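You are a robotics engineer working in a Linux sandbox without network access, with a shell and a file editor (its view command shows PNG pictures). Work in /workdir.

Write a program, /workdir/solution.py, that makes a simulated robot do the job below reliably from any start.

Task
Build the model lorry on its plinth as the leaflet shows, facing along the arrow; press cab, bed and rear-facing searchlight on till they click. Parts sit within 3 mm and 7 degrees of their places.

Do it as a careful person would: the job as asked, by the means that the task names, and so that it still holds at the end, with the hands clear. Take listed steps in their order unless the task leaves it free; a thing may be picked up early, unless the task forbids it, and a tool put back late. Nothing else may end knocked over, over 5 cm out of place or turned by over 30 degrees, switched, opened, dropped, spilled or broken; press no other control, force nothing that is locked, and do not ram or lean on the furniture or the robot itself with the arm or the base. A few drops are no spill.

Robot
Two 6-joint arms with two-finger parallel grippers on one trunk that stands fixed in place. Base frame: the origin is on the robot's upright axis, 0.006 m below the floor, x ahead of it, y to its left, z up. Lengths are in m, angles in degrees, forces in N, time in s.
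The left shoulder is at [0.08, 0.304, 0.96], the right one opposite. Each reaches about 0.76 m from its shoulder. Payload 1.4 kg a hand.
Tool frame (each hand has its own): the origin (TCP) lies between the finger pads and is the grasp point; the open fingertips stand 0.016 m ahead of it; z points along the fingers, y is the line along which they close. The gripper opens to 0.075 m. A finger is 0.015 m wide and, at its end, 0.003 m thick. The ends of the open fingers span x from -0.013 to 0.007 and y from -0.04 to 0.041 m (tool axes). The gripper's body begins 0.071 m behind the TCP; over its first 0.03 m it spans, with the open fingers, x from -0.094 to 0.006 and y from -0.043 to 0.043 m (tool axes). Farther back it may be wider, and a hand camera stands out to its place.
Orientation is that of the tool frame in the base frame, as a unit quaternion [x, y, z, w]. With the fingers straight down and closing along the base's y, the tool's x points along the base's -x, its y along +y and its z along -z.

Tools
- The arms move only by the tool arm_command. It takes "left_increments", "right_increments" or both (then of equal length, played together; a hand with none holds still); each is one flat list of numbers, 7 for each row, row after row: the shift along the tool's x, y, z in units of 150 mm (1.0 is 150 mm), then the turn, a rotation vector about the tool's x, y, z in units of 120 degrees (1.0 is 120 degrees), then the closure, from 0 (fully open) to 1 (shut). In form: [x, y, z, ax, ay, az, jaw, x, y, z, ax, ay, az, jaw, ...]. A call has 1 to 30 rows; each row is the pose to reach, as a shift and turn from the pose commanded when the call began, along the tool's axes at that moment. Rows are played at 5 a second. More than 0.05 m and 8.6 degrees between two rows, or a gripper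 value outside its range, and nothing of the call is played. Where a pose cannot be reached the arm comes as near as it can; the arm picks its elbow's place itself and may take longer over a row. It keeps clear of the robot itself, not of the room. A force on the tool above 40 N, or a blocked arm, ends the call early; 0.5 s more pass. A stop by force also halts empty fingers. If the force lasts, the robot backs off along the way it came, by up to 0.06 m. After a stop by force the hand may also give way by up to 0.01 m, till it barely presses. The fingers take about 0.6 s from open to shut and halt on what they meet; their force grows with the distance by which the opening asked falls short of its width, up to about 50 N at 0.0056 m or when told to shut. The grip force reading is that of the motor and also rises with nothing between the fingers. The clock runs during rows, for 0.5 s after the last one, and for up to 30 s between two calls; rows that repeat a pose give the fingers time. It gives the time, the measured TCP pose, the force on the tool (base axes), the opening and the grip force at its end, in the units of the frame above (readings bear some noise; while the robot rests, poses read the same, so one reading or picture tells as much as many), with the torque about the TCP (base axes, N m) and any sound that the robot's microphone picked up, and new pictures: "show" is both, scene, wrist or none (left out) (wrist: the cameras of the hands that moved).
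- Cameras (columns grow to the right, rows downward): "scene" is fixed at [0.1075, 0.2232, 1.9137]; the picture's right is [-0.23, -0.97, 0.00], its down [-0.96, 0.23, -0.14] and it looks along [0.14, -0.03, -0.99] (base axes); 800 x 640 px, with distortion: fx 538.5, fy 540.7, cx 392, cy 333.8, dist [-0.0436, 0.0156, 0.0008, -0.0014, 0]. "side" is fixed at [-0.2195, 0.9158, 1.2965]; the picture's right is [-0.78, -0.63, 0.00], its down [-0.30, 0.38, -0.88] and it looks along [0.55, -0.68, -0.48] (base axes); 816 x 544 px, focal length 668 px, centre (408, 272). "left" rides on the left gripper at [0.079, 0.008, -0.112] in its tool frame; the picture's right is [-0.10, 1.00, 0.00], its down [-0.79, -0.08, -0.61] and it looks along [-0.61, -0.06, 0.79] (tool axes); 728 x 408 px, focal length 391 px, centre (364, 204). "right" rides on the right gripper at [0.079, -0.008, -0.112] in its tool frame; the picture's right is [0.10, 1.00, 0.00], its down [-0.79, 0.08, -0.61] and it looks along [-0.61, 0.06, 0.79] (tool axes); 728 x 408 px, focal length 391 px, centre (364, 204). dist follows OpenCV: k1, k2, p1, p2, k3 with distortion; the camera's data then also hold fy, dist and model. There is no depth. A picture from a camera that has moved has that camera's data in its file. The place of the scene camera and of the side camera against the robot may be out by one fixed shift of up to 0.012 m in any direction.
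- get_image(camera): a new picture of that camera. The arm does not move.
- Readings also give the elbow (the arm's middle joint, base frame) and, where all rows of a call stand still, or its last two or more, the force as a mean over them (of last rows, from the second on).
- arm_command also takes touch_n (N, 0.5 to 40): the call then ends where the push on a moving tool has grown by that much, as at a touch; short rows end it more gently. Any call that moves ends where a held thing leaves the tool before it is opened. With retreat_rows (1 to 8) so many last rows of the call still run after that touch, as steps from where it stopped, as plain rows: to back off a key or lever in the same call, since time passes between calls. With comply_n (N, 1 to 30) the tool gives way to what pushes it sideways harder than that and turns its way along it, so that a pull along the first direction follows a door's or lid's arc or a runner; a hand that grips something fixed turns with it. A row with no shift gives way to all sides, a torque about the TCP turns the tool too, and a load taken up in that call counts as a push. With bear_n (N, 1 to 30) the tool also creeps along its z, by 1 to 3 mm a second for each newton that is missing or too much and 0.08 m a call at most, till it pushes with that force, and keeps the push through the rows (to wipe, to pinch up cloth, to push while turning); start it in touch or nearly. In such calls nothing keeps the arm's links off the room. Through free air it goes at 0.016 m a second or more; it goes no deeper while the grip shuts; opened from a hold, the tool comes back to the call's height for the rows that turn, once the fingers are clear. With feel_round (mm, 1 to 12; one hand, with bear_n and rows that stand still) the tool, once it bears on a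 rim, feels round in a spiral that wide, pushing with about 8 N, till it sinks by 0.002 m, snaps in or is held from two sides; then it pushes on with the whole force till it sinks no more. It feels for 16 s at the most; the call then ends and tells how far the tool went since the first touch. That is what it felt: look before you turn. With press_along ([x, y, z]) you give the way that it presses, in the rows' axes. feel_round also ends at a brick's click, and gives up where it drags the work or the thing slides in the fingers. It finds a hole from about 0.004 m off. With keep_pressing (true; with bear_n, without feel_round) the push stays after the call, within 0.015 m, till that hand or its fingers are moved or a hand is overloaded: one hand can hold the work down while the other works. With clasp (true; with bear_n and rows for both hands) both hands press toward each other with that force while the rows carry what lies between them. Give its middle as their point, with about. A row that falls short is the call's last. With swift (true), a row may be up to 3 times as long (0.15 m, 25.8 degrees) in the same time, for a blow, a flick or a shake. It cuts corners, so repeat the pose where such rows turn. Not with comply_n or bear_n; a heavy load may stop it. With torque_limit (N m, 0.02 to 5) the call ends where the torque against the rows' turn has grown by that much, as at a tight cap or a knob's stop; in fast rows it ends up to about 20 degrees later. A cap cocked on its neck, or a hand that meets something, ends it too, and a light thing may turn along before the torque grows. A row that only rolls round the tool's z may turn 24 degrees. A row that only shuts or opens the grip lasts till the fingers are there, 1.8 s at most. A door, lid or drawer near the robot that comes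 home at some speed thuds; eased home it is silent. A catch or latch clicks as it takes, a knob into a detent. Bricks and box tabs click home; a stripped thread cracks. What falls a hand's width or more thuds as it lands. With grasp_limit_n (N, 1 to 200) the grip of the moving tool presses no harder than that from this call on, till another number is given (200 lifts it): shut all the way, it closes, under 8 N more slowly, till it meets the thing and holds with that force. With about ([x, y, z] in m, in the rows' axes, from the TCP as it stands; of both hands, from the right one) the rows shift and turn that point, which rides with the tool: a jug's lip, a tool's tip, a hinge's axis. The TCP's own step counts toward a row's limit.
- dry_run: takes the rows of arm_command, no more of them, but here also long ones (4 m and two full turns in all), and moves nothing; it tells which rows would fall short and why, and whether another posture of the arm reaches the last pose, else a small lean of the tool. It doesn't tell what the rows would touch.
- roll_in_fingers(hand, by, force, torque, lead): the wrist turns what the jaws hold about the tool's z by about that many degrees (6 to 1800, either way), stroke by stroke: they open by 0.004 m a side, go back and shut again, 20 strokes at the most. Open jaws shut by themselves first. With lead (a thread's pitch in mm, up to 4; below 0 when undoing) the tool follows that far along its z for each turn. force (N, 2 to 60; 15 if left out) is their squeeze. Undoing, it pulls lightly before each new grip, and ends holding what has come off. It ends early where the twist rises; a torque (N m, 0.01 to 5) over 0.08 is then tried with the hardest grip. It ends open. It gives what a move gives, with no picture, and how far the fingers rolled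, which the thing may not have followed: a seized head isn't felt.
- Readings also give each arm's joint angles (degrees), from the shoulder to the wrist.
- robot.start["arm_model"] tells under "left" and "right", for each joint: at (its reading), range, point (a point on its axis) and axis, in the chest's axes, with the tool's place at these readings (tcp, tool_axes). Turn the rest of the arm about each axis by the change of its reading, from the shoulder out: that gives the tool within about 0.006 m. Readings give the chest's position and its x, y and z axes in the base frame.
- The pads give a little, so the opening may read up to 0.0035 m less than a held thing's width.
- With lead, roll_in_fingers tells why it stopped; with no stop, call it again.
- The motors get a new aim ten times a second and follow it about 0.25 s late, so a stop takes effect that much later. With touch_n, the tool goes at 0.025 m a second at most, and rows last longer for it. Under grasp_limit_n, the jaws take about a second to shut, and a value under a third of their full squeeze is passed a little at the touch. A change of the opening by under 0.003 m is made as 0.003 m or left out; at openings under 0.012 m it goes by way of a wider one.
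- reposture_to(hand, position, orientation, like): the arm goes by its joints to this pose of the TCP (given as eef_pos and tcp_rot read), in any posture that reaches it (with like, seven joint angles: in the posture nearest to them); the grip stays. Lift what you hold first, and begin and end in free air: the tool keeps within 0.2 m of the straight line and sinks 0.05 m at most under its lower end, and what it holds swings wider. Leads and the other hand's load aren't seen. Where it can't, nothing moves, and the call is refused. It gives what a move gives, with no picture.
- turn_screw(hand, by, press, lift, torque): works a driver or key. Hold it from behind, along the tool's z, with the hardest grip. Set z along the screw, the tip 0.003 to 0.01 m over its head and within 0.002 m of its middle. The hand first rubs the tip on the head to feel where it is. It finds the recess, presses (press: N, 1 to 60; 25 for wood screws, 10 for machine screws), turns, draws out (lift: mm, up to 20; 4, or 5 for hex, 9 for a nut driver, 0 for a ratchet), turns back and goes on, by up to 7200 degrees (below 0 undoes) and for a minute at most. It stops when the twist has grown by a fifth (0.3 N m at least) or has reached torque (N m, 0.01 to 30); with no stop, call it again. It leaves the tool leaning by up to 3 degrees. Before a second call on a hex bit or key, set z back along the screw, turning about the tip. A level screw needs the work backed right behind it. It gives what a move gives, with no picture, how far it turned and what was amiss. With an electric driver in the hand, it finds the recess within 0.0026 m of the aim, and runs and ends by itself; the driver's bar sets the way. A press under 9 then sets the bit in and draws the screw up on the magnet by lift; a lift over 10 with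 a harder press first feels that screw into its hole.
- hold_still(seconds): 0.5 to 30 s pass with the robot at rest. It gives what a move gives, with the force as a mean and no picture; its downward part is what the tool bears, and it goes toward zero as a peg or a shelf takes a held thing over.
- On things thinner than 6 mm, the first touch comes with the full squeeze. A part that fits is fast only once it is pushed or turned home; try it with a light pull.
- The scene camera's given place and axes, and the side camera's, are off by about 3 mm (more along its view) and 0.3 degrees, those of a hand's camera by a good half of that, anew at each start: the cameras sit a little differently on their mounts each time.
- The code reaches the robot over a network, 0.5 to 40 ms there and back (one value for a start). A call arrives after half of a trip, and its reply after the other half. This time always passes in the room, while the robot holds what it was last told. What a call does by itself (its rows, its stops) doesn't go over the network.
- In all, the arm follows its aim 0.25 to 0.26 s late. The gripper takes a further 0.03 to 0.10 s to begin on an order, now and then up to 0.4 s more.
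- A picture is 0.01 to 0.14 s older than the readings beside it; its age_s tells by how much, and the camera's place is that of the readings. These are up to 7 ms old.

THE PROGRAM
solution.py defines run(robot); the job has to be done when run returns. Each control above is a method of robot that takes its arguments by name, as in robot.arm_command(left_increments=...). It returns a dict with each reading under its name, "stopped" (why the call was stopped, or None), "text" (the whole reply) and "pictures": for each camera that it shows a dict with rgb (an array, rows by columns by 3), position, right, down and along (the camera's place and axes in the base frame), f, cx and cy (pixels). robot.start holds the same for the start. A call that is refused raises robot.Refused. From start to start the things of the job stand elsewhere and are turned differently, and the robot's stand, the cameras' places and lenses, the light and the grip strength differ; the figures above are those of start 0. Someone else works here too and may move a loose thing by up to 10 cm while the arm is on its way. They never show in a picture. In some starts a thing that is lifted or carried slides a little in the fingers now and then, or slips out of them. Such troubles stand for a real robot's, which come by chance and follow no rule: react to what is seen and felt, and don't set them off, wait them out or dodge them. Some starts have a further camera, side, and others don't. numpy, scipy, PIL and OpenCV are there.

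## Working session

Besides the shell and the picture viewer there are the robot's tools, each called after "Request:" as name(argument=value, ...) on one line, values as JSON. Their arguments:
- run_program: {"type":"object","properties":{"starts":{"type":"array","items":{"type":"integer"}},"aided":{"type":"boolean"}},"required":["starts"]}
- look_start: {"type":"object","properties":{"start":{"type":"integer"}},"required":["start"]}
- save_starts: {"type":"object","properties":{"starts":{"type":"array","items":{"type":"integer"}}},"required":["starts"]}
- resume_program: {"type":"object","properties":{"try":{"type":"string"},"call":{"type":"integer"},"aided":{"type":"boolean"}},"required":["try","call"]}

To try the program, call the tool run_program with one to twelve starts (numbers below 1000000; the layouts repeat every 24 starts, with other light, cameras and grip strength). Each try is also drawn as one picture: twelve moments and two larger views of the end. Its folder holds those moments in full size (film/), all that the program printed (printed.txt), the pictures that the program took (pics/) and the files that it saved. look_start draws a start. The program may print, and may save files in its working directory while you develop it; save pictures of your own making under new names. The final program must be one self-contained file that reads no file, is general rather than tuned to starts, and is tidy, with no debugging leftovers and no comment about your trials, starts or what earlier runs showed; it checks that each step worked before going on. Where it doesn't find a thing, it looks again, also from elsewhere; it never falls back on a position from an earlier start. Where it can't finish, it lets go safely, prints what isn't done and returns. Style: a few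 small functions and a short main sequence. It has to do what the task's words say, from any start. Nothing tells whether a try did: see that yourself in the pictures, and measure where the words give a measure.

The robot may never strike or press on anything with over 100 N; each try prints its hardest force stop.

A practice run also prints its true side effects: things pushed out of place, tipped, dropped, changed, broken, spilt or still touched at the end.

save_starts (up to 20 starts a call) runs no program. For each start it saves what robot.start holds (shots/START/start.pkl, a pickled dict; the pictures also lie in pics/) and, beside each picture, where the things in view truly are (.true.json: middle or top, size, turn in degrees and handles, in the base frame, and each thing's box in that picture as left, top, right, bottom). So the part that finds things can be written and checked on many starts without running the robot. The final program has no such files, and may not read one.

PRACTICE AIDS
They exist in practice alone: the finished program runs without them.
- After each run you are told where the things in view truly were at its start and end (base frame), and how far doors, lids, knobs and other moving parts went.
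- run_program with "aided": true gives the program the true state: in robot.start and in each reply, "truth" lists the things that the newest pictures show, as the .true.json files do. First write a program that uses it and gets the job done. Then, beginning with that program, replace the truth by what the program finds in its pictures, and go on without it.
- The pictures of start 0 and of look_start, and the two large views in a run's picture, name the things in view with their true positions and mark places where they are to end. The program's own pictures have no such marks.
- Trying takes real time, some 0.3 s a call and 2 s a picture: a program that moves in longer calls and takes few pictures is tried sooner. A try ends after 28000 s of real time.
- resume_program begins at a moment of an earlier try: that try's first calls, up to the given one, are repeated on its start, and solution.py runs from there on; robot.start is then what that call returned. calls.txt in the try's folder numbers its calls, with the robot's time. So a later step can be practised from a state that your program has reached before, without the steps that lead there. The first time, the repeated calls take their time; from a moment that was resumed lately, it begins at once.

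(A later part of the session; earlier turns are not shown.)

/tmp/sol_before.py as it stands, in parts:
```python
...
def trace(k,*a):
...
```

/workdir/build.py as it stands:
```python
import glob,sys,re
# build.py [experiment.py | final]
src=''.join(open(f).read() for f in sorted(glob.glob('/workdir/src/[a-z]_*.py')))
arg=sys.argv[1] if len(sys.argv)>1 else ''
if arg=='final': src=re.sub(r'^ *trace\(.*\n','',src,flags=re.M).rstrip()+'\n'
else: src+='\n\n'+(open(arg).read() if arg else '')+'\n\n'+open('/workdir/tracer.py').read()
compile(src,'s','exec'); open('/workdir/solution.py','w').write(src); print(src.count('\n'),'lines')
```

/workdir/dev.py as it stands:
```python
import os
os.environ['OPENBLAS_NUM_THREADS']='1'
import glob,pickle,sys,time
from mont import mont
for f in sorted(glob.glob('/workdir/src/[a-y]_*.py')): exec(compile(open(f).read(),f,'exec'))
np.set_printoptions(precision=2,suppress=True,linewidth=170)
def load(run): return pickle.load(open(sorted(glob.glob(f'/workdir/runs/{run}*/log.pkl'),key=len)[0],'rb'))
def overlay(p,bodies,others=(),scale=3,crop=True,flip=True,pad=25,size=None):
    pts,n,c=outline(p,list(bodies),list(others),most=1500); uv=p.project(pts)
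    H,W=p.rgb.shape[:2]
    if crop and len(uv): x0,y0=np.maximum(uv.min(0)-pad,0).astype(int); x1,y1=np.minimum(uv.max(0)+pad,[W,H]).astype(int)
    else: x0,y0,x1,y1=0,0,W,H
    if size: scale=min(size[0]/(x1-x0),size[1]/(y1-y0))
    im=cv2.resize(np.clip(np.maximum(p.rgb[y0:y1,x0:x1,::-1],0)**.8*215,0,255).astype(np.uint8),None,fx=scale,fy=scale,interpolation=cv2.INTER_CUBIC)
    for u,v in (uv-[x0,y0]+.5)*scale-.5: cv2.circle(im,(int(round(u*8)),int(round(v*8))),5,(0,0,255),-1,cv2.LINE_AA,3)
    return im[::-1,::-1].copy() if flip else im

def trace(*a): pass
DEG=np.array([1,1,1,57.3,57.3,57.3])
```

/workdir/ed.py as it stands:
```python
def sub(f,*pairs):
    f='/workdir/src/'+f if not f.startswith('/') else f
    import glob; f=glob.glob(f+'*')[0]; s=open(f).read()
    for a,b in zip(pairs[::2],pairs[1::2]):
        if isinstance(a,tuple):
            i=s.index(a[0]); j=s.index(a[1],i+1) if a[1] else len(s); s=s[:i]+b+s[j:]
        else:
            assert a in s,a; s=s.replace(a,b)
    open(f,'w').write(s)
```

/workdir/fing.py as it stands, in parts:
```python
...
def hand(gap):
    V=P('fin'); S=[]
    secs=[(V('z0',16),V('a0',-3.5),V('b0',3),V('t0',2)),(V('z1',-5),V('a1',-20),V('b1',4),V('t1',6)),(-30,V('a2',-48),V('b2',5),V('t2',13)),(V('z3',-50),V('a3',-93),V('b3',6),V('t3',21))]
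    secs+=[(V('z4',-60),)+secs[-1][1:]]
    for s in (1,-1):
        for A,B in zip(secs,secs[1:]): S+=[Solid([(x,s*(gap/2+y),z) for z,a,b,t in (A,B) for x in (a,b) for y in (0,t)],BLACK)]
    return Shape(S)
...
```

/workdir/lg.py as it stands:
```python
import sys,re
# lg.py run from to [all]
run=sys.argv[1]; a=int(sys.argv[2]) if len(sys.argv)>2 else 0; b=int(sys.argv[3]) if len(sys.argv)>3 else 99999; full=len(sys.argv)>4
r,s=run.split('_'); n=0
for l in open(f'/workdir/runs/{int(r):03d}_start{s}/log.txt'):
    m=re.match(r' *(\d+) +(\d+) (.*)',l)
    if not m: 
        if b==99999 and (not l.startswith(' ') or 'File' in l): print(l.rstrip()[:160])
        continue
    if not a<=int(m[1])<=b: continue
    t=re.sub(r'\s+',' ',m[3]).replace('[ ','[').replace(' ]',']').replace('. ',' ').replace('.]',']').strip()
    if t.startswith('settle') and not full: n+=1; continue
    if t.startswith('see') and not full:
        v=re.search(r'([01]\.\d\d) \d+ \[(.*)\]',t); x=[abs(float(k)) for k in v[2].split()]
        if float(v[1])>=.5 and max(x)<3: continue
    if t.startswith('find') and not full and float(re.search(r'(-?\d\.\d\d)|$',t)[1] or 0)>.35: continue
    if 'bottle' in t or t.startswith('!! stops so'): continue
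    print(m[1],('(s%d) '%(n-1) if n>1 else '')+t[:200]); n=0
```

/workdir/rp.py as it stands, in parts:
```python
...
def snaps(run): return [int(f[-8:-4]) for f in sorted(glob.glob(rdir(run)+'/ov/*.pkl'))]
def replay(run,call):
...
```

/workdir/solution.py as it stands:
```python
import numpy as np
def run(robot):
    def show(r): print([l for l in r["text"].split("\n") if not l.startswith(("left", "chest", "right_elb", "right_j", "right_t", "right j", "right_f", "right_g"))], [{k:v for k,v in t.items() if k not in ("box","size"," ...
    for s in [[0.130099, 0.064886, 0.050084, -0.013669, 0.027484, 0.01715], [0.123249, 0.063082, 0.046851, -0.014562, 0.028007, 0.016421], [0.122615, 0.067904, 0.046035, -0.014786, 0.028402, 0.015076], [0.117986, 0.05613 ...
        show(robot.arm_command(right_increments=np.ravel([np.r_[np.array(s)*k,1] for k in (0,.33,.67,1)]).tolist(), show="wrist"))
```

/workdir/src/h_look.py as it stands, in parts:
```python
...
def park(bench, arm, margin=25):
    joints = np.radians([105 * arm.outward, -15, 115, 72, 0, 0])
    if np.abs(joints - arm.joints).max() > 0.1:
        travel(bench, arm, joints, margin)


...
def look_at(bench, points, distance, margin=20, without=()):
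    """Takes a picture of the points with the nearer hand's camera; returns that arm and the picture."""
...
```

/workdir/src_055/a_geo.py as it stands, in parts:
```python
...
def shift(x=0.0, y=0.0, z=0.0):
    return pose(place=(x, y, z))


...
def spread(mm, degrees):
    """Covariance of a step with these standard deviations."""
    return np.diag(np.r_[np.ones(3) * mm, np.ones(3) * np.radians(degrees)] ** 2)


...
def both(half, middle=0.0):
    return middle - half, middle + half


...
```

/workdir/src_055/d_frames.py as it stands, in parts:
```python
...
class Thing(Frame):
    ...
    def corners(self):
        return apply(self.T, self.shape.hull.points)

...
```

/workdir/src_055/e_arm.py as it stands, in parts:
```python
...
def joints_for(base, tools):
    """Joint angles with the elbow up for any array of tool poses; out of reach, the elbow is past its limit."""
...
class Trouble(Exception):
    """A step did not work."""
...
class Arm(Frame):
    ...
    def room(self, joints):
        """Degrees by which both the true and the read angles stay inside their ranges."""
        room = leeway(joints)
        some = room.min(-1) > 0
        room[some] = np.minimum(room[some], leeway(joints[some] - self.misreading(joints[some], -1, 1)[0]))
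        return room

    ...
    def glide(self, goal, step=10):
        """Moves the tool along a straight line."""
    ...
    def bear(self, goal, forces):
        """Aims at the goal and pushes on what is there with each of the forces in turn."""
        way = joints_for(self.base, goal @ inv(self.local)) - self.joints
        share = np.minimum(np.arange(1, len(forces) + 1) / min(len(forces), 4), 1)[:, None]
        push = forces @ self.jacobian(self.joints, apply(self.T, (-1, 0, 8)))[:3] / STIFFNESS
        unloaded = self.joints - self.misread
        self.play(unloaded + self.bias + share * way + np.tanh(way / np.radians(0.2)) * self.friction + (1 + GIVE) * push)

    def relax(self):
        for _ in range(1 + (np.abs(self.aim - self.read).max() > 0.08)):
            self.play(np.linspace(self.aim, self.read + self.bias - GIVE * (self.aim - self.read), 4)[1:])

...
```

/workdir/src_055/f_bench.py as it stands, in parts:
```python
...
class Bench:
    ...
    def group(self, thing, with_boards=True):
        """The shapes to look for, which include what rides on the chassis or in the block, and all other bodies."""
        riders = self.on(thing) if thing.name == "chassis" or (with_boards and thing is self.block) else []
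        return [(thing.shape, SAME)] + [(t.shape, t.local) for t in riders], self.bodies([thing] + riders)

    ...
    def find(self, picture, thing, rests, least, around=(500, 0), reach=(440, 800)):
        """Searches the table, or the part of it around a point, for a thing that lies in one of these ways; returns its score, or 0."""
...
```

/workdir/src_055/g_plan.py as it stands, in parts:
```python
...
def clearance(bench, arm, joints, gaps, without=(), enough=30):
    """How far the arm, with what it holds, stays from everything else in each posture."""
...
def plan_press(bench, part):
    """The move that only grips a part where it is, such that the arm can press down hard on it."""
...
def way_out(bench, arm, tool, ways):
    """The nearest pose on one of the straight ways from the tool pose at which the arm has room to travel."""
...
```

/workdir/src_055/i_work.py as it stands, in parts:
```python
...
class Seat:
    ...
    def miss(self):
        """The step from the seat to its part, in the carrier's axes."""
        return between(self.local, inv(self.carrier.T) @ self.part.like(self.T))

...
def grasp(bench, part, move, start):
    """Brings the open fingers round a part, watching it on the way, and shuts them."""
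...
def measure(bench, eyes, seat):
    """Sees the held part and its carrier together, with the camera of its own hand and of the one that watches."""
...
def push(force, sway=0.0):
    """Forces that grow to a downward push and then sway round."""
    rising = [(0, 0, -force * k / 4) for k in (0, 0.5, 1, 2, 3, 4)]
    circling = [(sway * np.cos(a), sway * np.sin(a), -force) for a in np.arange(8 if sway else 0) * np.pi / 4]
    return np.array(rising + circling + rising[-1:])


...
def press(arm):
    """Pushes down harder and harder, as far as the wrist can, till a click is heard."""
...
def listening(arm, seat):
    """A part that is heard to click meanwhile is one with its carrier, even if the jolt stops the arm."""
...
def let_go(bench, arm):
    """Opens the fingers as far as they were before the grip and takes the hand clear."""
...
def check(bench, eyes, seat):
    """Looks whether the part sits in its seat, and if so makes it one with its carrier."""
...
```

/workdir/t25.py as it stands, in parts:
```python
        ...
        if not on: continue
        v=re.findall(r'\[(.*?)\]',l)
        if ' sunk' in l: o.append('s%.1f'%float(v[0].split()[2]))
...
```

```bash
cd /workdir && python3 lg.py 55_5017 810 856 all | cut -c1-170
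```

```text
810 see r searchlight 0.63 835 [-0 -0.1 -0 -0 -0 0]
810 see r bed 0.67 210 [-0.2 -0.2 -0.1 0.1 0 -0]
811 see l bed 0.66 388 [0.1 -0 -0.1 -0 -0 0]
811 see l searchlight 0.52 256 [0.1 -0.1 -0.1 -0.2 -0 -0]
811 settle [0.4 -0.1 0.2 -0.1 -0.2 -0.1]
811 hover [0.1 -0.8 11.3 0.3 0.4 0.3]
812 sunk [-0.2 0.1 7.2 0.8 0.6 0.3]
813 shaken [1.8 1 6.5 1.2 -0.1 0.4]
814 bore [1.1 0.4 5 -0.2 -0.6 0]
815 bore [1.1 -0.3 3.6 0 -0.4 -0]
816 see r searchlight 0.58 852 [-0 -0.1 -0 -0 -0 0]
816 see r bed 0.64 177 [0.4 0.2 -0.2 0 -0 0.1]
817 see l bed 0.66 354 [0.2 0 -0.1 -0 0 0]
817 see l searchlight 0.47 263 [0.1 -0.4 0.2 -0.1 0 -0]
817 LOWERED searchlight 0 [0.6 0.1 3.8 0 -0.3 -0.1]
818 pressed 8.29 [0.1 -0.1 -0.1 -0 -0 0] [1.0, -0.2, 7.7]
819 pressed 12.57 [-0.4 -0.2 -2.2 -0 0 0] [-0.5, -0.1, 11.5]
820 pressed 16.86 [-0.9 -0.2 -3.6 -0 0.2 0.1] [-1.8, -0.2, 15.6]
821 pressed 21.14 [-2.5 -0.9 -5.1 -0.1 0.4 0.1] [0.8, -1.0, 21.3]
822 pressed 25.43 [-3.1 -1.2 -7.6 -0.2 0.8 0.1] [0.2, 0.3, 24.4]
823 pressed 29.71 [-3.4 -1.5 -9.4 -0.4 1 0.1] [0.1, -0.9, 29.7]
826 see r searchlight 0.58 865 [-0 -0.1 -0 -0 -0 0]
826 see r bed 0.64 157 [-0.7 -0.2 -0.1 0.1 0 0]
827 see l bed 0.65 362 [0.4 -0.2 -0.1 -0 0 0]
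827 see l searchlight 0.50 235 [0.1 -0.2 0.2 -0 0 -0]
827 UNCLICKED [0.5 0.3 0.2 0.1 -0.3 -0.1]
832 see r bed 0.62 198 [0.6 -0.3 -0.3 0 0 -0.1]
832 see r searchlight 0.57 751 [0.4 -0.4 -0.1 -0.2 0 0.3]
833 see l bed 0.69 361 [0 0 -0.1 -0 -0 0]
833 see l searchlight 0.57 290 [-0 -0.1 -0 -0.1 -0.2 -0.3]
833 PLACED searchlight [[True, True], [True, True]] lorry [1.8 1.5 0.8] [0.1 0.1 0.1 0 0 -0.1]
836 see r searchlight 0.78 634 [0.1 -0.1 -0.4 -0 -0 -0]
836 settle [0.9 -0.4 0.6 0 0.2 0.2]
837 settle [0 -0.1 0.1 -0 -0.1 0]
838 see r searchlight 0.81 633 [-0.1 0.3 -0.1 -0 -0 -0]
839 settle [-0.6 1.1 1.6 -0.2 0 -0.1]
840 settle [-0.6 0.4 -0.6 -0.1 0.1 -0.1]
841 see r searchlight 0.67 717 [0.5 -0.5 -0.6 -0 0.1 -0]
841 settle [-0.3 0.1 -0.3 -0.2 0.1 -0.1]
843 gripped 41.0 42 [-0.3 -0 -0.7 -0.3 -0.4 -0.2]
845 pressed 8.29 [-0.1 -0.1 0 0 0 0] [3.2, 1.7, 9.8]
846 pressed 12.57 [-0 -0.1 0.3 0 -0 0] [1.6, 1.3, 12.7]
847 pressed 16.86 [-0.1 -0.2 -0 -0 -0 0] [0.3, 0.6, 16.3]
848 pressed 21.14 [-0 -0.3 0 -0 -0.1 0] [-0.4, 0.0, 21.4]
849 pressed 25.43 [-1.5 -1.5 -1.4 -0.2 0.2 0] [-0.4, 0.3, 24.0]
850 pressed 29.71 [-2.2 -2.2 -4.1 -0.5 0.5 0] [3.0, 2.8, 30.0]
851 pressed 34.0 [-2.7 -2.3 -5.9 -0.6 0.6 0] [2.2, 1.6, 32.6]
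851 TROUBLE the searchlight does not click and has to come off again
```

```bash
cd /workdir && python3 lg.py 55_5011 800 848 all | grep -v settle | cut -c1-170; cat runs/055_start5017/calls.txt | sed -n 815,830p | cut -c1-200
```

```text
800 bore [0.8 -0.6 5.4 -1 -0.5 0.3]
801 bore [1.3 -0.7 4.3 0.3 -0.7 0]
802 see r searchlight 0.48 559 [0 0.1 0 0.1 -0 0]
802 see r bed 0.56 210 [0.7 1.2 0.1 -0 0 0]
803 see l bed 0.63 131 [0.7 0.6 -0.3 -0.2 0 0.1]
803 see l searchlight 0.38 268 [0.2 0.1 0.7 0 0 -0]
803 HELD searchlight 0.25 0.24 [0.9 -0.2 -1.3 -0.1 -2.5 -0.4]
803 LOWERED searchlight 0 [-0.4 -0.1 4.4 0.3 -0.8 -0.1]
804 pressed 6.04 [0 -0 -0 -0.1 0 -0] [0.7, -0.1, 6.9]
805 pressed 8.09 [0.2 0.1 0.5 0 -0 -0] [-1.7, 1.1, 9.1]
806 pressed 10.13 [0.2 0.2 0.3 0.1 -0 -0] [-1.2, 0.2, 9.1]
807 pressed 12.18 [0.3 0.2 0.4 0.1 -0 -0] [-0.1, 0.0, 12.0]
808 pressed 14.22 [-0.1 0.1 -0.5 0 -0.1 -0] [-0.4, -0.3, 13.2]
809 pressed 16.26 [-0.3 0.2 -1.1 0.1 -0.1 -0] [0.5, 0.6, 15.6]
810 pressed 18.31 [-0.5 0.2 -1.7 0.1 -0.2 -0] [1.4, 0.5, 17.9]
813 see r searchlight 0.45 558 [0 0 0 0.1 -0 0]
813 see r bed 0.57 222 [-0.2 0.3 0.1 0 -0 -0]
814 see l bed 0.63 126 [0.2 0.2 -0.1 -0.1 -0 0]
814 see l searchlight 0.41 251 [0.1 0.1 0.1 -0 0 -0]
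814 HELD searchlight 0.26 0.25 [0 0.4 -0.6 -0.4 -1.2 0]
814 UNCLICKED [-0.5 0.1 3.3 0.1 -1 -0.1]
819 see r bed 0.62 507 [0.3 -0 0.1 0 -0 0]
819 see r searchlight 0.54 526 [0.1 -0.1 -0.1 -0.7 0.1 -0.1]
820 see l bed 0.68 137 [-0 -0.1 -0.1 0 0 0]
820 see l searchlight 0.54 282 [0.1 -0 0.5 0.1 -0.2 -0.1]
820 PLACED searchlight [[True, True], [True, True]] lorry [-0.3 1.1 -0] [-0.6 -0.1 3.6 -0.1 -0.4 -0.2]
826 see r searchlight 0.80 588 [0.1 0.5 0 0.1 0 0]
828 see r searchlight 0.77 598 [-0.1 0.3 -0.1 0.1 0 0]
830 see r searchlight 0.68 719 [0.1 0.5 -0.1 0.1 -0 0]
833 gripped 40.9 42 [-0.6 -0 1.1 0.3 -0.2 -0]
835 pressed 8.29 [0.1 0.1 -0.1 0 -0 0] [3.2, 0.6, 10.2]
836 pressed 12.57 [0.1 0.3 0.1 0.1 -0 0] [0.3, -0.7, 11.3]
837 pressed 16.86 [0.1 0.3 -0.2 0.1 -0 0] [-1.6, -0.5, 17.1]
838 !! heard: snap
838 pressed 21.14 [0.1 0.3 -3.9 0.1 0.1 0] [-0.5, 0.4, 18.7]
844 see r bed 0.51 222 [-0.7 1.7 0.5 0.1 0 0.1]
844 see r searchlight 0.71 633 [-0.1 0.7 -0.2 0.1 -0 -0]
844 PLACED searchlight [[True, True]] lorry [0.3 1.4 0] [0.4 0.1 -0.3 -0.1 0 0]
815 924.2 s dry_run
816 925.3 s arm_command
817 925.4 s dry_run
818 932.0 s arm_command
819 932.1 s dry_run
820 933.0 s arm_command
821 933.0 s get_image
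822 933.2 s dry_run
823 934.3 s arm_command
824 934.3 s get_image
825 934.4 s dry_run
826 936.4 s arm_command
827 936.4 s dry_run
828 937.5 s arm_command
829 937.6 s get_image
830 937.7 s dry_run
```

```bash
cd /workdir && python3 lg.py 55_5012 449 506 | cut -c1-190 | head -60; cat rp.py; cat vw.py
```

```text
449 find r chassis 0.03 0.02 0.02 [211.3 -705.1 765.7] [0 0 1]
449 TROUBLE the chassis is not to be found
459 find s chassis 0.09 0.07 0.04 [417.5 -111 765.9] [0 0 1]
463 find l chassis 0.09 0.08 0.08 [486.3 104.7 816.9] [-0.3 0.9 0.4]
465 find l chassis 0.08 0.07 0.07 [472 -74.9 847.6] [-0.6 -0.8 -0]
468 find l chassis 0.15 0.14 0.14 [194.3 45.3 825.6] [-0.5 0.3 0.8]
473 find r chassis 0.09 0.07 0.05 [412 -113.6 749.7] [-0 -0 -1]
477 find l chassis 0.01 0.01 [443.7 87.6 766.1] [0 -0 1]
479 find l chassis 0.03 0.03 [563.2 128 765.6] [-0 0 1]
483 find r chassis 0.12 0.12 0.09 [177.6 -175.7 750.3] [0 -0 -1]
488 find l chassis 0.31 0.17 0.13 [209.8 316.3 765.8] [-0 -0 1]
490 find l chassis 0.27 0.11 0.06 [209 317.1 766] [-0 0 1]
490 find l chassis 0.27 0.16 0.12 [208.9 317.1 765.7] [-0 -0 1]
490 PLAN chassis 17.3 [('l', 50, 15), ('l', 50, 15)]
499 (s3) gripped 49.6 50 [0.7 -0.3 -0.1 -0.1 0.4 -0.1]
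501 TROUBLE no clear way for the left arm
503 TROUBLE no clear way for the left arm
505 TROUBLE no clear way for the left arm
from dev import *
import dev,json
class R: pass
def rdir(run): r,s=run.split('_'); return f'/workdir/runs/{int(r):03d}_start{s}'
def snaps(run): return [int(f[-8:-4]) for f in sorted(glob.glob(rdir(run)+'/ov/*.pkl'))]
def replay(run,call):
    d=rdir(run); S=snaps(run); call=max(c for c in S if c<=call); name,st=pickle.load(open(f'{d}/ov/{call:04d}.pkl','rb'))
    r=R(); r.start=pickle.load(open('/workdir/shots/0/start.pkl','rb')); b=Bench(r); F=b.belief.frames
    for f,(p,l) in zip(F,st['frames']): f.parent=None if p is None else F[p]; f.local=l
    b.belief.cov=st['cov']; b.ground=st['ground']
    for a,x in zip(b.arms,st['arms']): a.__dict__.update(x)
    P=sorted([f for f in glob.glob(d+'/pics/*.png') if int(f.split('/')[-1].split('_')[0])>0],key=lambda f:int(f.split('/')[-1].split('_')[0]))
    f=P[S.index(call)]; assert name in f,(name,f); data=json.load(open(f[:-3]+'json')); data['rgb']=cv2.imread(f)[...,::-1]
    arm={'left':b.arms[0],'right':b.arms[1]}.get(name)
    return b,Picture(data,arm.camera if arm else b.overhead),arm
from rp import *
# vw.py run call,call,.. name [name..]
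o=[]
for c in sys.argv[2].split(','):
    b,p,arm=replay(sys.argv[1],int(c)); B=[(t.shape,t.T) for n in sys.argv[3:] for t in b.all(n)]
    o.append(overlay(p,B+(hand_bodies(arm.T,arm.gap)[:2] if arm else []),crop=False,scale=1))
cv2.imwrite('/tmp/v.png',mont(o,2))
```

```bash
cd /workdir && python3 build.py && cat > /tmp/x.py <<'E'
from rp import *
print(snaps('55_5012')[-6:])
b,p,arm=replay('55_5012',501)
print(arm.T[:3,3], arm.T[:3,2], np.degrees(arm.joints), b['chassis'].parent is arm, b['chassis'].corners.min(0), b['chassis'].corners.max(0))
for way in [(0,0,1),(0.97,0,0.24),(1,0,0.1),(1,0,0)]:
    tools=np.array([shift(*np.array(way)*l)@arm.T for l in range(0,120,10)])
    j=joints_for(arm.base,tools)
    print(way, clearance(b,arm,j,arm.gap).round(), arm.room(j).min(1).round())
cv2.imwrite('/tmp/v.png',overlay(p,[(b['chassis'].shape,b['chassis'].T),(STAND,SAME)],crop=False,scale=1))
E
python3 - < /tmp/x.py; ls runs/055_start5012 runs/055_start5012/film
```

```text
2371 lines
[488, 490, 493, 494, 497, 501]
[213.02 314.72 776.42] [-0.16  0.2  -0.97] [-13.57  16.5  145.33  29.85  -8.83  34.49] True [100.01 216.57 748.59] [302.93 436.51 783.29]
(0, 0, 1) [  8.   3.  -7. -17. -26. -33. -33. -32. -25. -23. -13.  -3.] [30. 30. 31. 31. 32. 33. 34. 35. 35. 32. 30. 27.]
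(0.97, 0, 0.24) [ 8. 10.  9.  6.  4.  5. 10. 17. 24. 29. 30. 30.] [30. 32. 34. 37. 39. 42. 44. 47. 47. 45. 44. 42.]
(1, 0, 0.1) [ 8.  9. 10. 11. 10. 12. 14. 15. 16. 17. 18. 19.] [30. 32. 34. 37. 39. 42. 44. 47. 49. 48. 47. 45.]
(1, 0, 0) [8. 8. 8. 8. 8. 8. 8. 8. 8. 8. 8. 8.] [30. 32. 34. 37. 39. 42. 44. 47. 49. 50. 49. 47.]
runs/055_start5012:
calls.txt
data.pkl
film
film.png
log.txt
ov
pics
printed.txt
solution.py

runs/055_start5012/film:
00_0s.png
01_62s.png
02_114s.png
03_190s.png
04_270s.png
05_408s.png
06_630s.png
07_787s.png
08_976s.png
09_1259s.png
10_1556s.png
11_1879s.png
```

```bash
cd /workdir && cat > /tmp/x.py <<'E'
from ed import sub
sub('i_',
 'SEARCH_OFFSETS = [', 'UP_OR_OUT = [Z, np.array([0.98, 0, 0.18])]\nSEARCH_OFFSETS = [',
 '''    """Takes a part from where it lies, or by way of the other hand."""''',
 '''    """Takes a part from where it lies, which may be under the robot's stand, or by way of the other hand."""''',
 'arm.glide(way_out(bench, arm, arm.T, [Z]), 5)', 'arm.glide(way_out(bench, arm, arm.T, UP_OR_OUT), 5)',
 ('def press_again', 'def let_go'),
 '''def press_again(bench, seat):
    """Takes a stronger grip on a part that sits in its seat but has not clicked, and presses it on.

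    A part that is then seen to be right home has clicked unheard.
    """
    move = plan_press(bench, seat.part)
    arm = move.arm
    park(bench, arm.partner)
    with listening(arm, seat):
        grasp(bench, seat.part, move, move.start)
        arm.bear(seat.T @ inv(seat.part.local), push(7, 1.5))
        if not (arm.clicked or press(arm)):
            arm.relax()
            measure(bench, [arm], seat)
            trace("UNHEARD", seat.miss * DEG)
            if seat.miss[2] > 1.8:
                raise Trouble(f"the {seat.name} does not click and has to come off again")
            arm.clicked = True
        let_go(bench, arm)
        check(bench, [arm], seat)


''')
sub('h_',
 '''            if bench.find(picture, thing, thing.kind.rests + thing.kind.tilts * (rank < 3), 0.28, spot, 130):
                return
''',
 '''            last = thing.local
            score = bench.find(picture, thing, thing.kind.rests + thing.kind.tilts * (rank < 3), 0.17, spot, 130)
            if score > 0.28 or (score and bench.see(picture, thing, least=0.62)):
                return
            thing.parent, thing.local = None, last
''')
E
python3 - < /tmp/x.py; grep -n "UP_OR_OUT" src/i_work.py
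cat > exp_deaf.py <<'E'
_note=Arm.note
def _deaf(self,reply):
    _note(self,reply)
    if _D.deaf: self.clicked=self.__dict__.get('_was',False) if 'heard' in reply['text'] else self.clicked
Arm.note=_deaf
E
grep -n "find .* chassis" runs/055_start5012/log.txt | awk '$6>0.16 || $7>0.16' | cut -c1-120
```

```text
6:UP_OR_OUT = [Z, np.array([0.98, 0, 0.18])]
134:        arm.glide(way_out(bench, arm, arm.T, UP_OR_OUT), 5)
338:    arm.glide(way_out(bench, arm, arm.T, UP_OR_OUT), 5)
7:   5   27   find s chassis 0.10 0.10 0.09 [ 489.5 -331.1  765.1] [ 0. -0.  1.]
8:   5   30   find s chassis 0.07 0.06 0.06 [  85.3 -550.4  764.7] [0. 0. 1.]
41:  38  186   find s chassis 0.04 0.04 0.04 [242.9 244.5 766.4] [-0. -0.  1.]
44:  47  199   find s chassis 0.04 0.04 0.04 [253.1 248.3 765.7] [ 0. -0.  1.]
47:  54  213   find s chassis 0.04 0.04 0.03 [245.8 241.8 765.9] [ 0. -0.  1.]
50:  61  227   find s chassis 0.04 0.04 0.04 [239.4 245.4 766.1] [0. 0. 1.]
112: 117  343   find s chassis 0.04 0.03 0.03 [244.4 240.2 765.8] [-0.  0.  1.]
155: 160  408   find s chassis 0.05 0.04 0.04 [ 441.9 -124.8  765.9] [0. 0. 1.]
201: 204  478   find s chassis 0.10 0.07 0.04 [ 414.5 -112.7  766.3] [-0.  0.  1.]
202: 208  536   find l chassis 0.09 0.08 0.08 [383.8 -48.7 848.5] [-0.6 -0.8  0. ]
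203: 210  598   find l chassis 0.08 0.08 0.07 [409.5 -52.2 848.8] [-0.6  0.8  0.1]
204: 212  660   find l chassis 0.22 0.15 0.12 [152.2  51.4 800.6] [-0.4 -0.4 -0.8]
205: 217  678   find r chassis 0.08 0.07 0.07 [ 441.5 -109.7  749.2] [-0.  0. -1.]
206: 222  685   find l chassis  [0. 0. 0.] [0. 0. 1.]
207: 224  688   find l chassis  [0. 0. 0.] [0. 0. 1.]
208: 229  698   find r chassis 0.12 0.11 0.09 [ 177.1 -175.   749.2] [-0.  0. -1.]
209: 233  708   find l chassis 0.15 0.13 0.12 [223.9 301.6 749.4] [-0. -0. -1.]
210: 236  713   find r chassis  [0. 0. 0.] [0. 0. 1.]
211: 239  720   find l chassis  [0. 0. 0.] [0. 0. 1.]
212: 243  728   find r chassis 0.05 0.04 0.03 [ 368.2 -304.   765.2] [ 0. -0.  1.]
213: 247  734   find l chassis  [0. 0. 0.] [0. 0. 1.]
214: 251  741   find r chassis 0.05 0.04 0.03 [ 375.1 -410.   765.3] [-0. -0.  1.]
215: 256  750   find l chassis 0.21 0.14 0.12 [210.  319.6 765.1] [0. 0. 1.]
216: 260  757   find r chassis 0.02 0.02 0.02 [ 544.7 -302.2  749.6] [-0.  0. -1.]
217: 263  762   find l chassis  [0. 0. 0.] [0. 0. 1.]
218: 266  767   find r chassis 0.08 0.07 0.07 [ 579.6 -710.8  749. ] [ 0.  0. -1.]
219: 269  772   find l chassis  [0. 0. 0.] [0. 0. 1.]
220: 272  777   find r chassis 0.03 0.02 [ 200.6 -565.5  765.8] [ 0. -0.  1.]
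221: 275  783   find l chassis  [0. 0. 0.] [0. 0. 1.]
222: 279  790   find r chassis 0.03 0.03 0.03 [ 804.4 -630.8  749.7] [ 0.  0. -1.]
223: 281  794   find r chassis 0.04 0.02 0.02 [ 246.9 -646.1  765.7] [0. 0. 1.]
231: 289  805   find s chassis 0.09 0.07 0.04 [ 414.1 -111.4  766.5] [-0.  0.  1.]
232: 293  868   find l chassis 0.09 0.08 0.08 [398.3 -70.4 847.8] [-0.6  0.8  0.2]
233: 295  930   find l chassis 0.10 0.09 0.08 [423.3 -60.3 847.7] [-0.6 -0.8  0. ]
234: 297  992   find l chassis 0.22 0.16 0.12 [151.5  51.8 800.2] [-0.4 -0.4 -0.8]
235: 301 1016   find r chassis 0.06 0.06 0.06 [ 436.1 -117.   749.2] [ 0. -0. -1.]
236: 305 1027   find l chassis 0.03 0.00 [440.6  60.8 749.1] [-0. -0. -1.]
237: 307 1032   find l chassis 0.03 0.03 0.03 [569.2 135.8 764.7] [-0.  0.  1.]
238: 311 1045   find r chassis 0.09 0.06 0.04 [ 426.2 -108.5  750. ] [-0.  0. -1.]
239: 316 1067   find l chassis 0.21 0.11 0.09 [210.3 315.8 766.1] [-0. -0.  1.]
240: 320 1081   find r chassis 0.04 0.03 0.03 [ 577.3 -339.4  765.9] [-0.  0.  1.]
241: 323 1092   find l chassis  [0. 0. 0.] [0. 0. 1.]
242: 326 1103   find r chassis 0.04 0.03 0.03 [ 591.6 -381.6  749.4] [-0. -0. -1.]
243: 329 1112   find l chassis  [0. 0. 0.] [0. 0. 1.]
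244: 333 1123   find r chassis 0.05 0.05 0.03 [ 379.7 -409.5  748.7] [-0.  0. -1.]
245: 337 1134   find l chassis 0.18 0.12 0.11 [209.3 318.9 765.6] [ 0. -0.  1.]
246: 340 1145   find r chassis 0.02 0.02 [ 540.5 -359.9  765.9] [-0. -0.  1.]
247: 343 1154   find l chassis  [0. 0. 0.] [0. 0. 1.]
248: 346 1162   find r chassis 0.02 0.01 [ 471.5 -488.4  749.5] [ 0.  0. -1.]
249: 349 1170   find l chassis 0.04 0.03 0.03 [395.9 709.8 750. ] [-0.  0. -1.]
250: 352 1178   find r chassis  [0. 0. 0.] [0. 0. 1.]
251: 356 1187   find l chassis  [0. 0. 0.] [0. 0. 1.]
252: 360 1202   find r chassis 0.06 0.06 0.05 [ 718.3 -715.6  750.2] [ 0.  0. -1.]
253: 362 1207   find r chassis 0.05 0.05 0.04 [   3.  -671.7  766. ] [ 0. -0.  1.]
261: 371 1227   find s chassis 0.10 0.08 0.04 [ 414.7 -112.8  766.4] [-0.  0.  1.]
262: 375 1278   find l chassis 0.12 0.07 0.07 [426.9 -74.3 846.3] [-0.7  0.6 -0.4]
263: 377 1352   find l chassis 0.10 0.10 0.09 [442.1 -71.1 818.9] [-0.6  0.  -0.8]
264: 379 1410   find l chassis 0.21 0.15 0.12 [152.4  51.7 800.3] [-0.4 -0.4 -0.8]
265: 383 1435   find r chassis 0.06 0.06 0.05 [427.8 -96.9 750.4] [-0. -0. -1.]
266: 386 1444   find l chassis 0.01 [432.4 100.2 749.7] [-0.  0. -1.]
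267: 388 1447   find l chassis 0.03 [604.1 111.2 749.5] [-0.  0. -1.]
268: 392 1459   find r chassis 0.13 0.12 0.12 [ 156.9 -194.6  749.3] [-0.  0. -1.]
269: 397 1475   find l chassis 0.21 0.11 0.07 [210.2 315.9 766.3] [-0. -0.  1.]
270: 401 1488   find r chassis  [0. 0. 0.] [0. 0. 1.]
271: 404 1494   find l chassis  [0. 0. 0.] [0. 0. 1.]
272: 408 1502   find r chassis 0.03 0.03 0.02 [ 530.3 -260.9  749.5] [-0.  0. -1.]
273: 412 1509   find l chassis  [0. 0. 0.] [0. 0. 1.]
274: 416 1516   find r chassis 0.04 0.04 0.03 [ 393.4 -327.9  765.4] [-0.  0.  1.]
275: 420 1523   find l chassis 0.18 0.12 0.12 [209.7 318.5 766. ] [ 0. -0.  1.]
276: 423 1529   find r chassis 0.02 0.02 0.01 [ 553.1 -353.3  765.4] [0. 0. 1.]
277: 426 1534   find l chassis  [0. 0. 0.] [0. 0. 1.]
278: 429 1539   find r chassis 0.08 0.07 0.07 [ 576.9 -699.7  749.8] [-0. -0. -1.]
279: 433 1546   find l chassis 0.02 [594.3 448.  749.7] [ 0. -0. -1.]
280: 437 1554   find r chassis 0.04 0.03 0.02 [ 192.2 -603.6  765.6] [0. 0. 1.]
281: 441 1561   find l chassis 0.03 0.03 [355.7 488.3 765.7] [ 0. -0.  1.]
282: 446 1570   find r chassis 0.03 0.03 0.03 [ 771.9 -639.9  765.7] [0. 0. 1.]
283: 449 1577   find r chassis 0.03 0.02 0.02 [ 211.3 -705.1  765.7] [0. 0. 1.]
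291: 459 1590   find s chassis 0.09 0.07 0.04 [ 417.5 -111.   765.9] [0. 0. 1.]
292: 463 1645   find l chassis 0.09 0.08 0.08 [486.3 104.7 816.9] [-0.3  0.9  0.4]
293: 465 1713   find l chassis 0.08 0.07 0.07 [472.  -74.9 847.6] [-0.6 -0.8 -0. ]
294: 468 1776   find l chassis 0.15 0.14 0.14 [194.3  45.3 825.6] [-0.5  0.3  0.8]
295: 473 1798   find r chassis 0.09 0.07 0.05 [ 412.  -113.6  749.7] [-0. -0. -1.]
296: 477 1807   find l chassis 0.01 0.01 [443.7  87.6 766.1] [ 0. -0.  1.]
297: 479 1810   find l chassis 0.03 0.03 [563.2 128.  765.6] [-0.  0.  1.]
298: 483 1821   find r chassis 0.12 0.12 0.09 [ 177.6 -175.7  750.3] [ 0. -0. -1.]
299: 488 1834   find l chassis 0.31 0.17 0.13 [209.8 316.3 765.8] [-0. -0.  1.]
300: 490 1838   find l chassis 0.27 0.11 0.06 [209.  317.1 766. ] [-0.  0.  1.]
301: 490 1839   find l chassis 0.27 0.16 0.12 [208.9 317.1 765.7] [-0. -0.  1.]
```

```bash
cd /workdir && python3 build.py && cat > /tmp/x.py <<'E'
from rp import *
for c,spot,tilts in [(212,(280,0),1),(297,(280,0),1),(256,(280,380),0),(316,(280,380),0),(337,(280,380),0),(397,(280,380),0),(420,(280,380),0)]:
    b,p,arm=replay('55_5012',c); t=b['chassis']
    s=b.find(p,t,t.kind.rests+t.kind.tilts*tilts,0.17,np.array(spot),130)
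    r=s and b.see(p,t,least=0.62)
    m,o=b.group(t)
    print(c,round(s,2),r,t.T[:3,3].round(), Fit(p,m,t.T,spread(1,1),o).score if s else '')
E
time python3 - < /tmp/x.py 2>&1 | grep -v "find\| see "
```

```text
2383 lines
212 0.22 True [153.  52. 801.] 0.6019513826280017
297 0.22 True [152.  52. 800.] 0.6088851539113587
256 0.21 True [210. 319. 765.] 0.7050305593477267
316 0.21 True [210. 316. 766.] 0.8367062046783382
337 0.18 True [210. 319. 766.] 0.671537345916728
397 0.21 True [210. 316. 766.] 0.8292216921265018
420 0.18 True [210. 318. 766.] 0.6910435503085193
real	1m30.055s
user	1m29.319s
sys	0m0.170s
```

```bash
cd /workdir && cat > /tmp/x.py <<'E'
from ed import sub
sub('h_',
 ('def hunt', 'def recognise'),
 '''def hunt(bench, thing):
    """Looks for a lost thing with the hands' cameras, from where it was last known outward; half hidden, it is told by its edges."""
    spots = np.array([*itertools.product(range(280, 800, 190), range(-570, 600, 190), [1]), *((130, y, 1) for y in both(570))])
    spots = sorted(spots[(bench.ground @ spots.T).max(0) < 240, :2], key=lambda spot: norm(spot - thing.lost_at))
    last = thing.local
    for rank, spot in enumerate([thing.lost_at, *spots]):
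        with contextlib.suppress(Trouble):
            _, picture = look_at(bench, np.array([[*spot, bench.table.T[2, 3]]]), 300, 75)
            if bench.find(picture, thing, thing.kind.rests + thing.kind.tilts * (rank < 3), 0.28, spot, 130):
                return
            if bench.find(picture, thing, [thing.rest], 0.17, spot, 130) and bench.see(picture, thing, least=0.65):
                return
            thing.parent, thing.local = None, last
    raise Trouble(f"the {thing.name} is not to be found")


''')
E
python3 - < /tmp/x.py; python3 build.py
cat > /tmp/x.py <<'E'
from rp import *
import re
calls=[(int(l.split()[0]),l) for l in open('runs/055_start5012/log.txt') if re.search(r'find [lr] chassis 0\.[123]',l)]
for c,l in calls:
    if c>488: break
    b,p,arm=replay('55_5012',c); t=b['chassis']
    spot=np.array([float(x) for x in re.search(r'\[(.*?)\]',l)[1].split()[:2]])
    s=b.find(p,t,[t.rest],0.17,spot,130)
    r=s and b.see(p,t,least=0.65)
    print('R',c,round(s,2),r,t.T[:3,3].round())
E
time python3 - < /tmp/x.py 2>&1 | grep "^R"
```

```text
2384 lines
R 212 0 0 [-6.  0. 25.]
R 229 0 0 [-6.  0. 25.]
R 233 0.27 True [210. 318. 766.]
R 256 0.21 True [210. 319. 766.]
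R 295 0 0 [-6.  0. 25.]
R 297 0 0 [-6.  0. 25.]
R 316 0.21 True [210. 316. 765.]
R 337 0.18 True [210. 318. 766.]
R 375 0 0 [-6.  0. 25.]
R 377 0 0 [-6.  0. 25.]
R 379 0 0 [-6.  0. 25.]
R 392 0 0 [-6.  0. 25.]
R 397 0.21 True [210. 316. 765.]
R 420 0.19 True [210. 318. 766.]
R 468 0 0 [-6.  0. 25.]
R 483 0 0 [-6.  0. 25.]
R 488 0.31 True [210. 316. 766.]
real	0m14.145s
user	0m13.978s
sys	0m0.145s
```

```bash
cd /workdir && cat > exp_deaf.py <<'E'
_note=Arm.note
def _deaf(self,reply):
    if round(self.robot.start['left_eef_pos'][0]*1e4)%3==0 and 'heard' in reply['text']:
        trace('DEAF'); reply=dict(reply,text=reply['text'].partition('heard')[0])
    _note(self,reply)
Arm.note=_deaf
E
python3 build.py exp_deaf.py; rm -rf runs/05[1-4]_* runs/05[67]_*; for d in runs/055_*; do rm -rf $d/ov $d/pics; done; du -sh /workdir
```

```text
2390 lines
84M	/workdir
```

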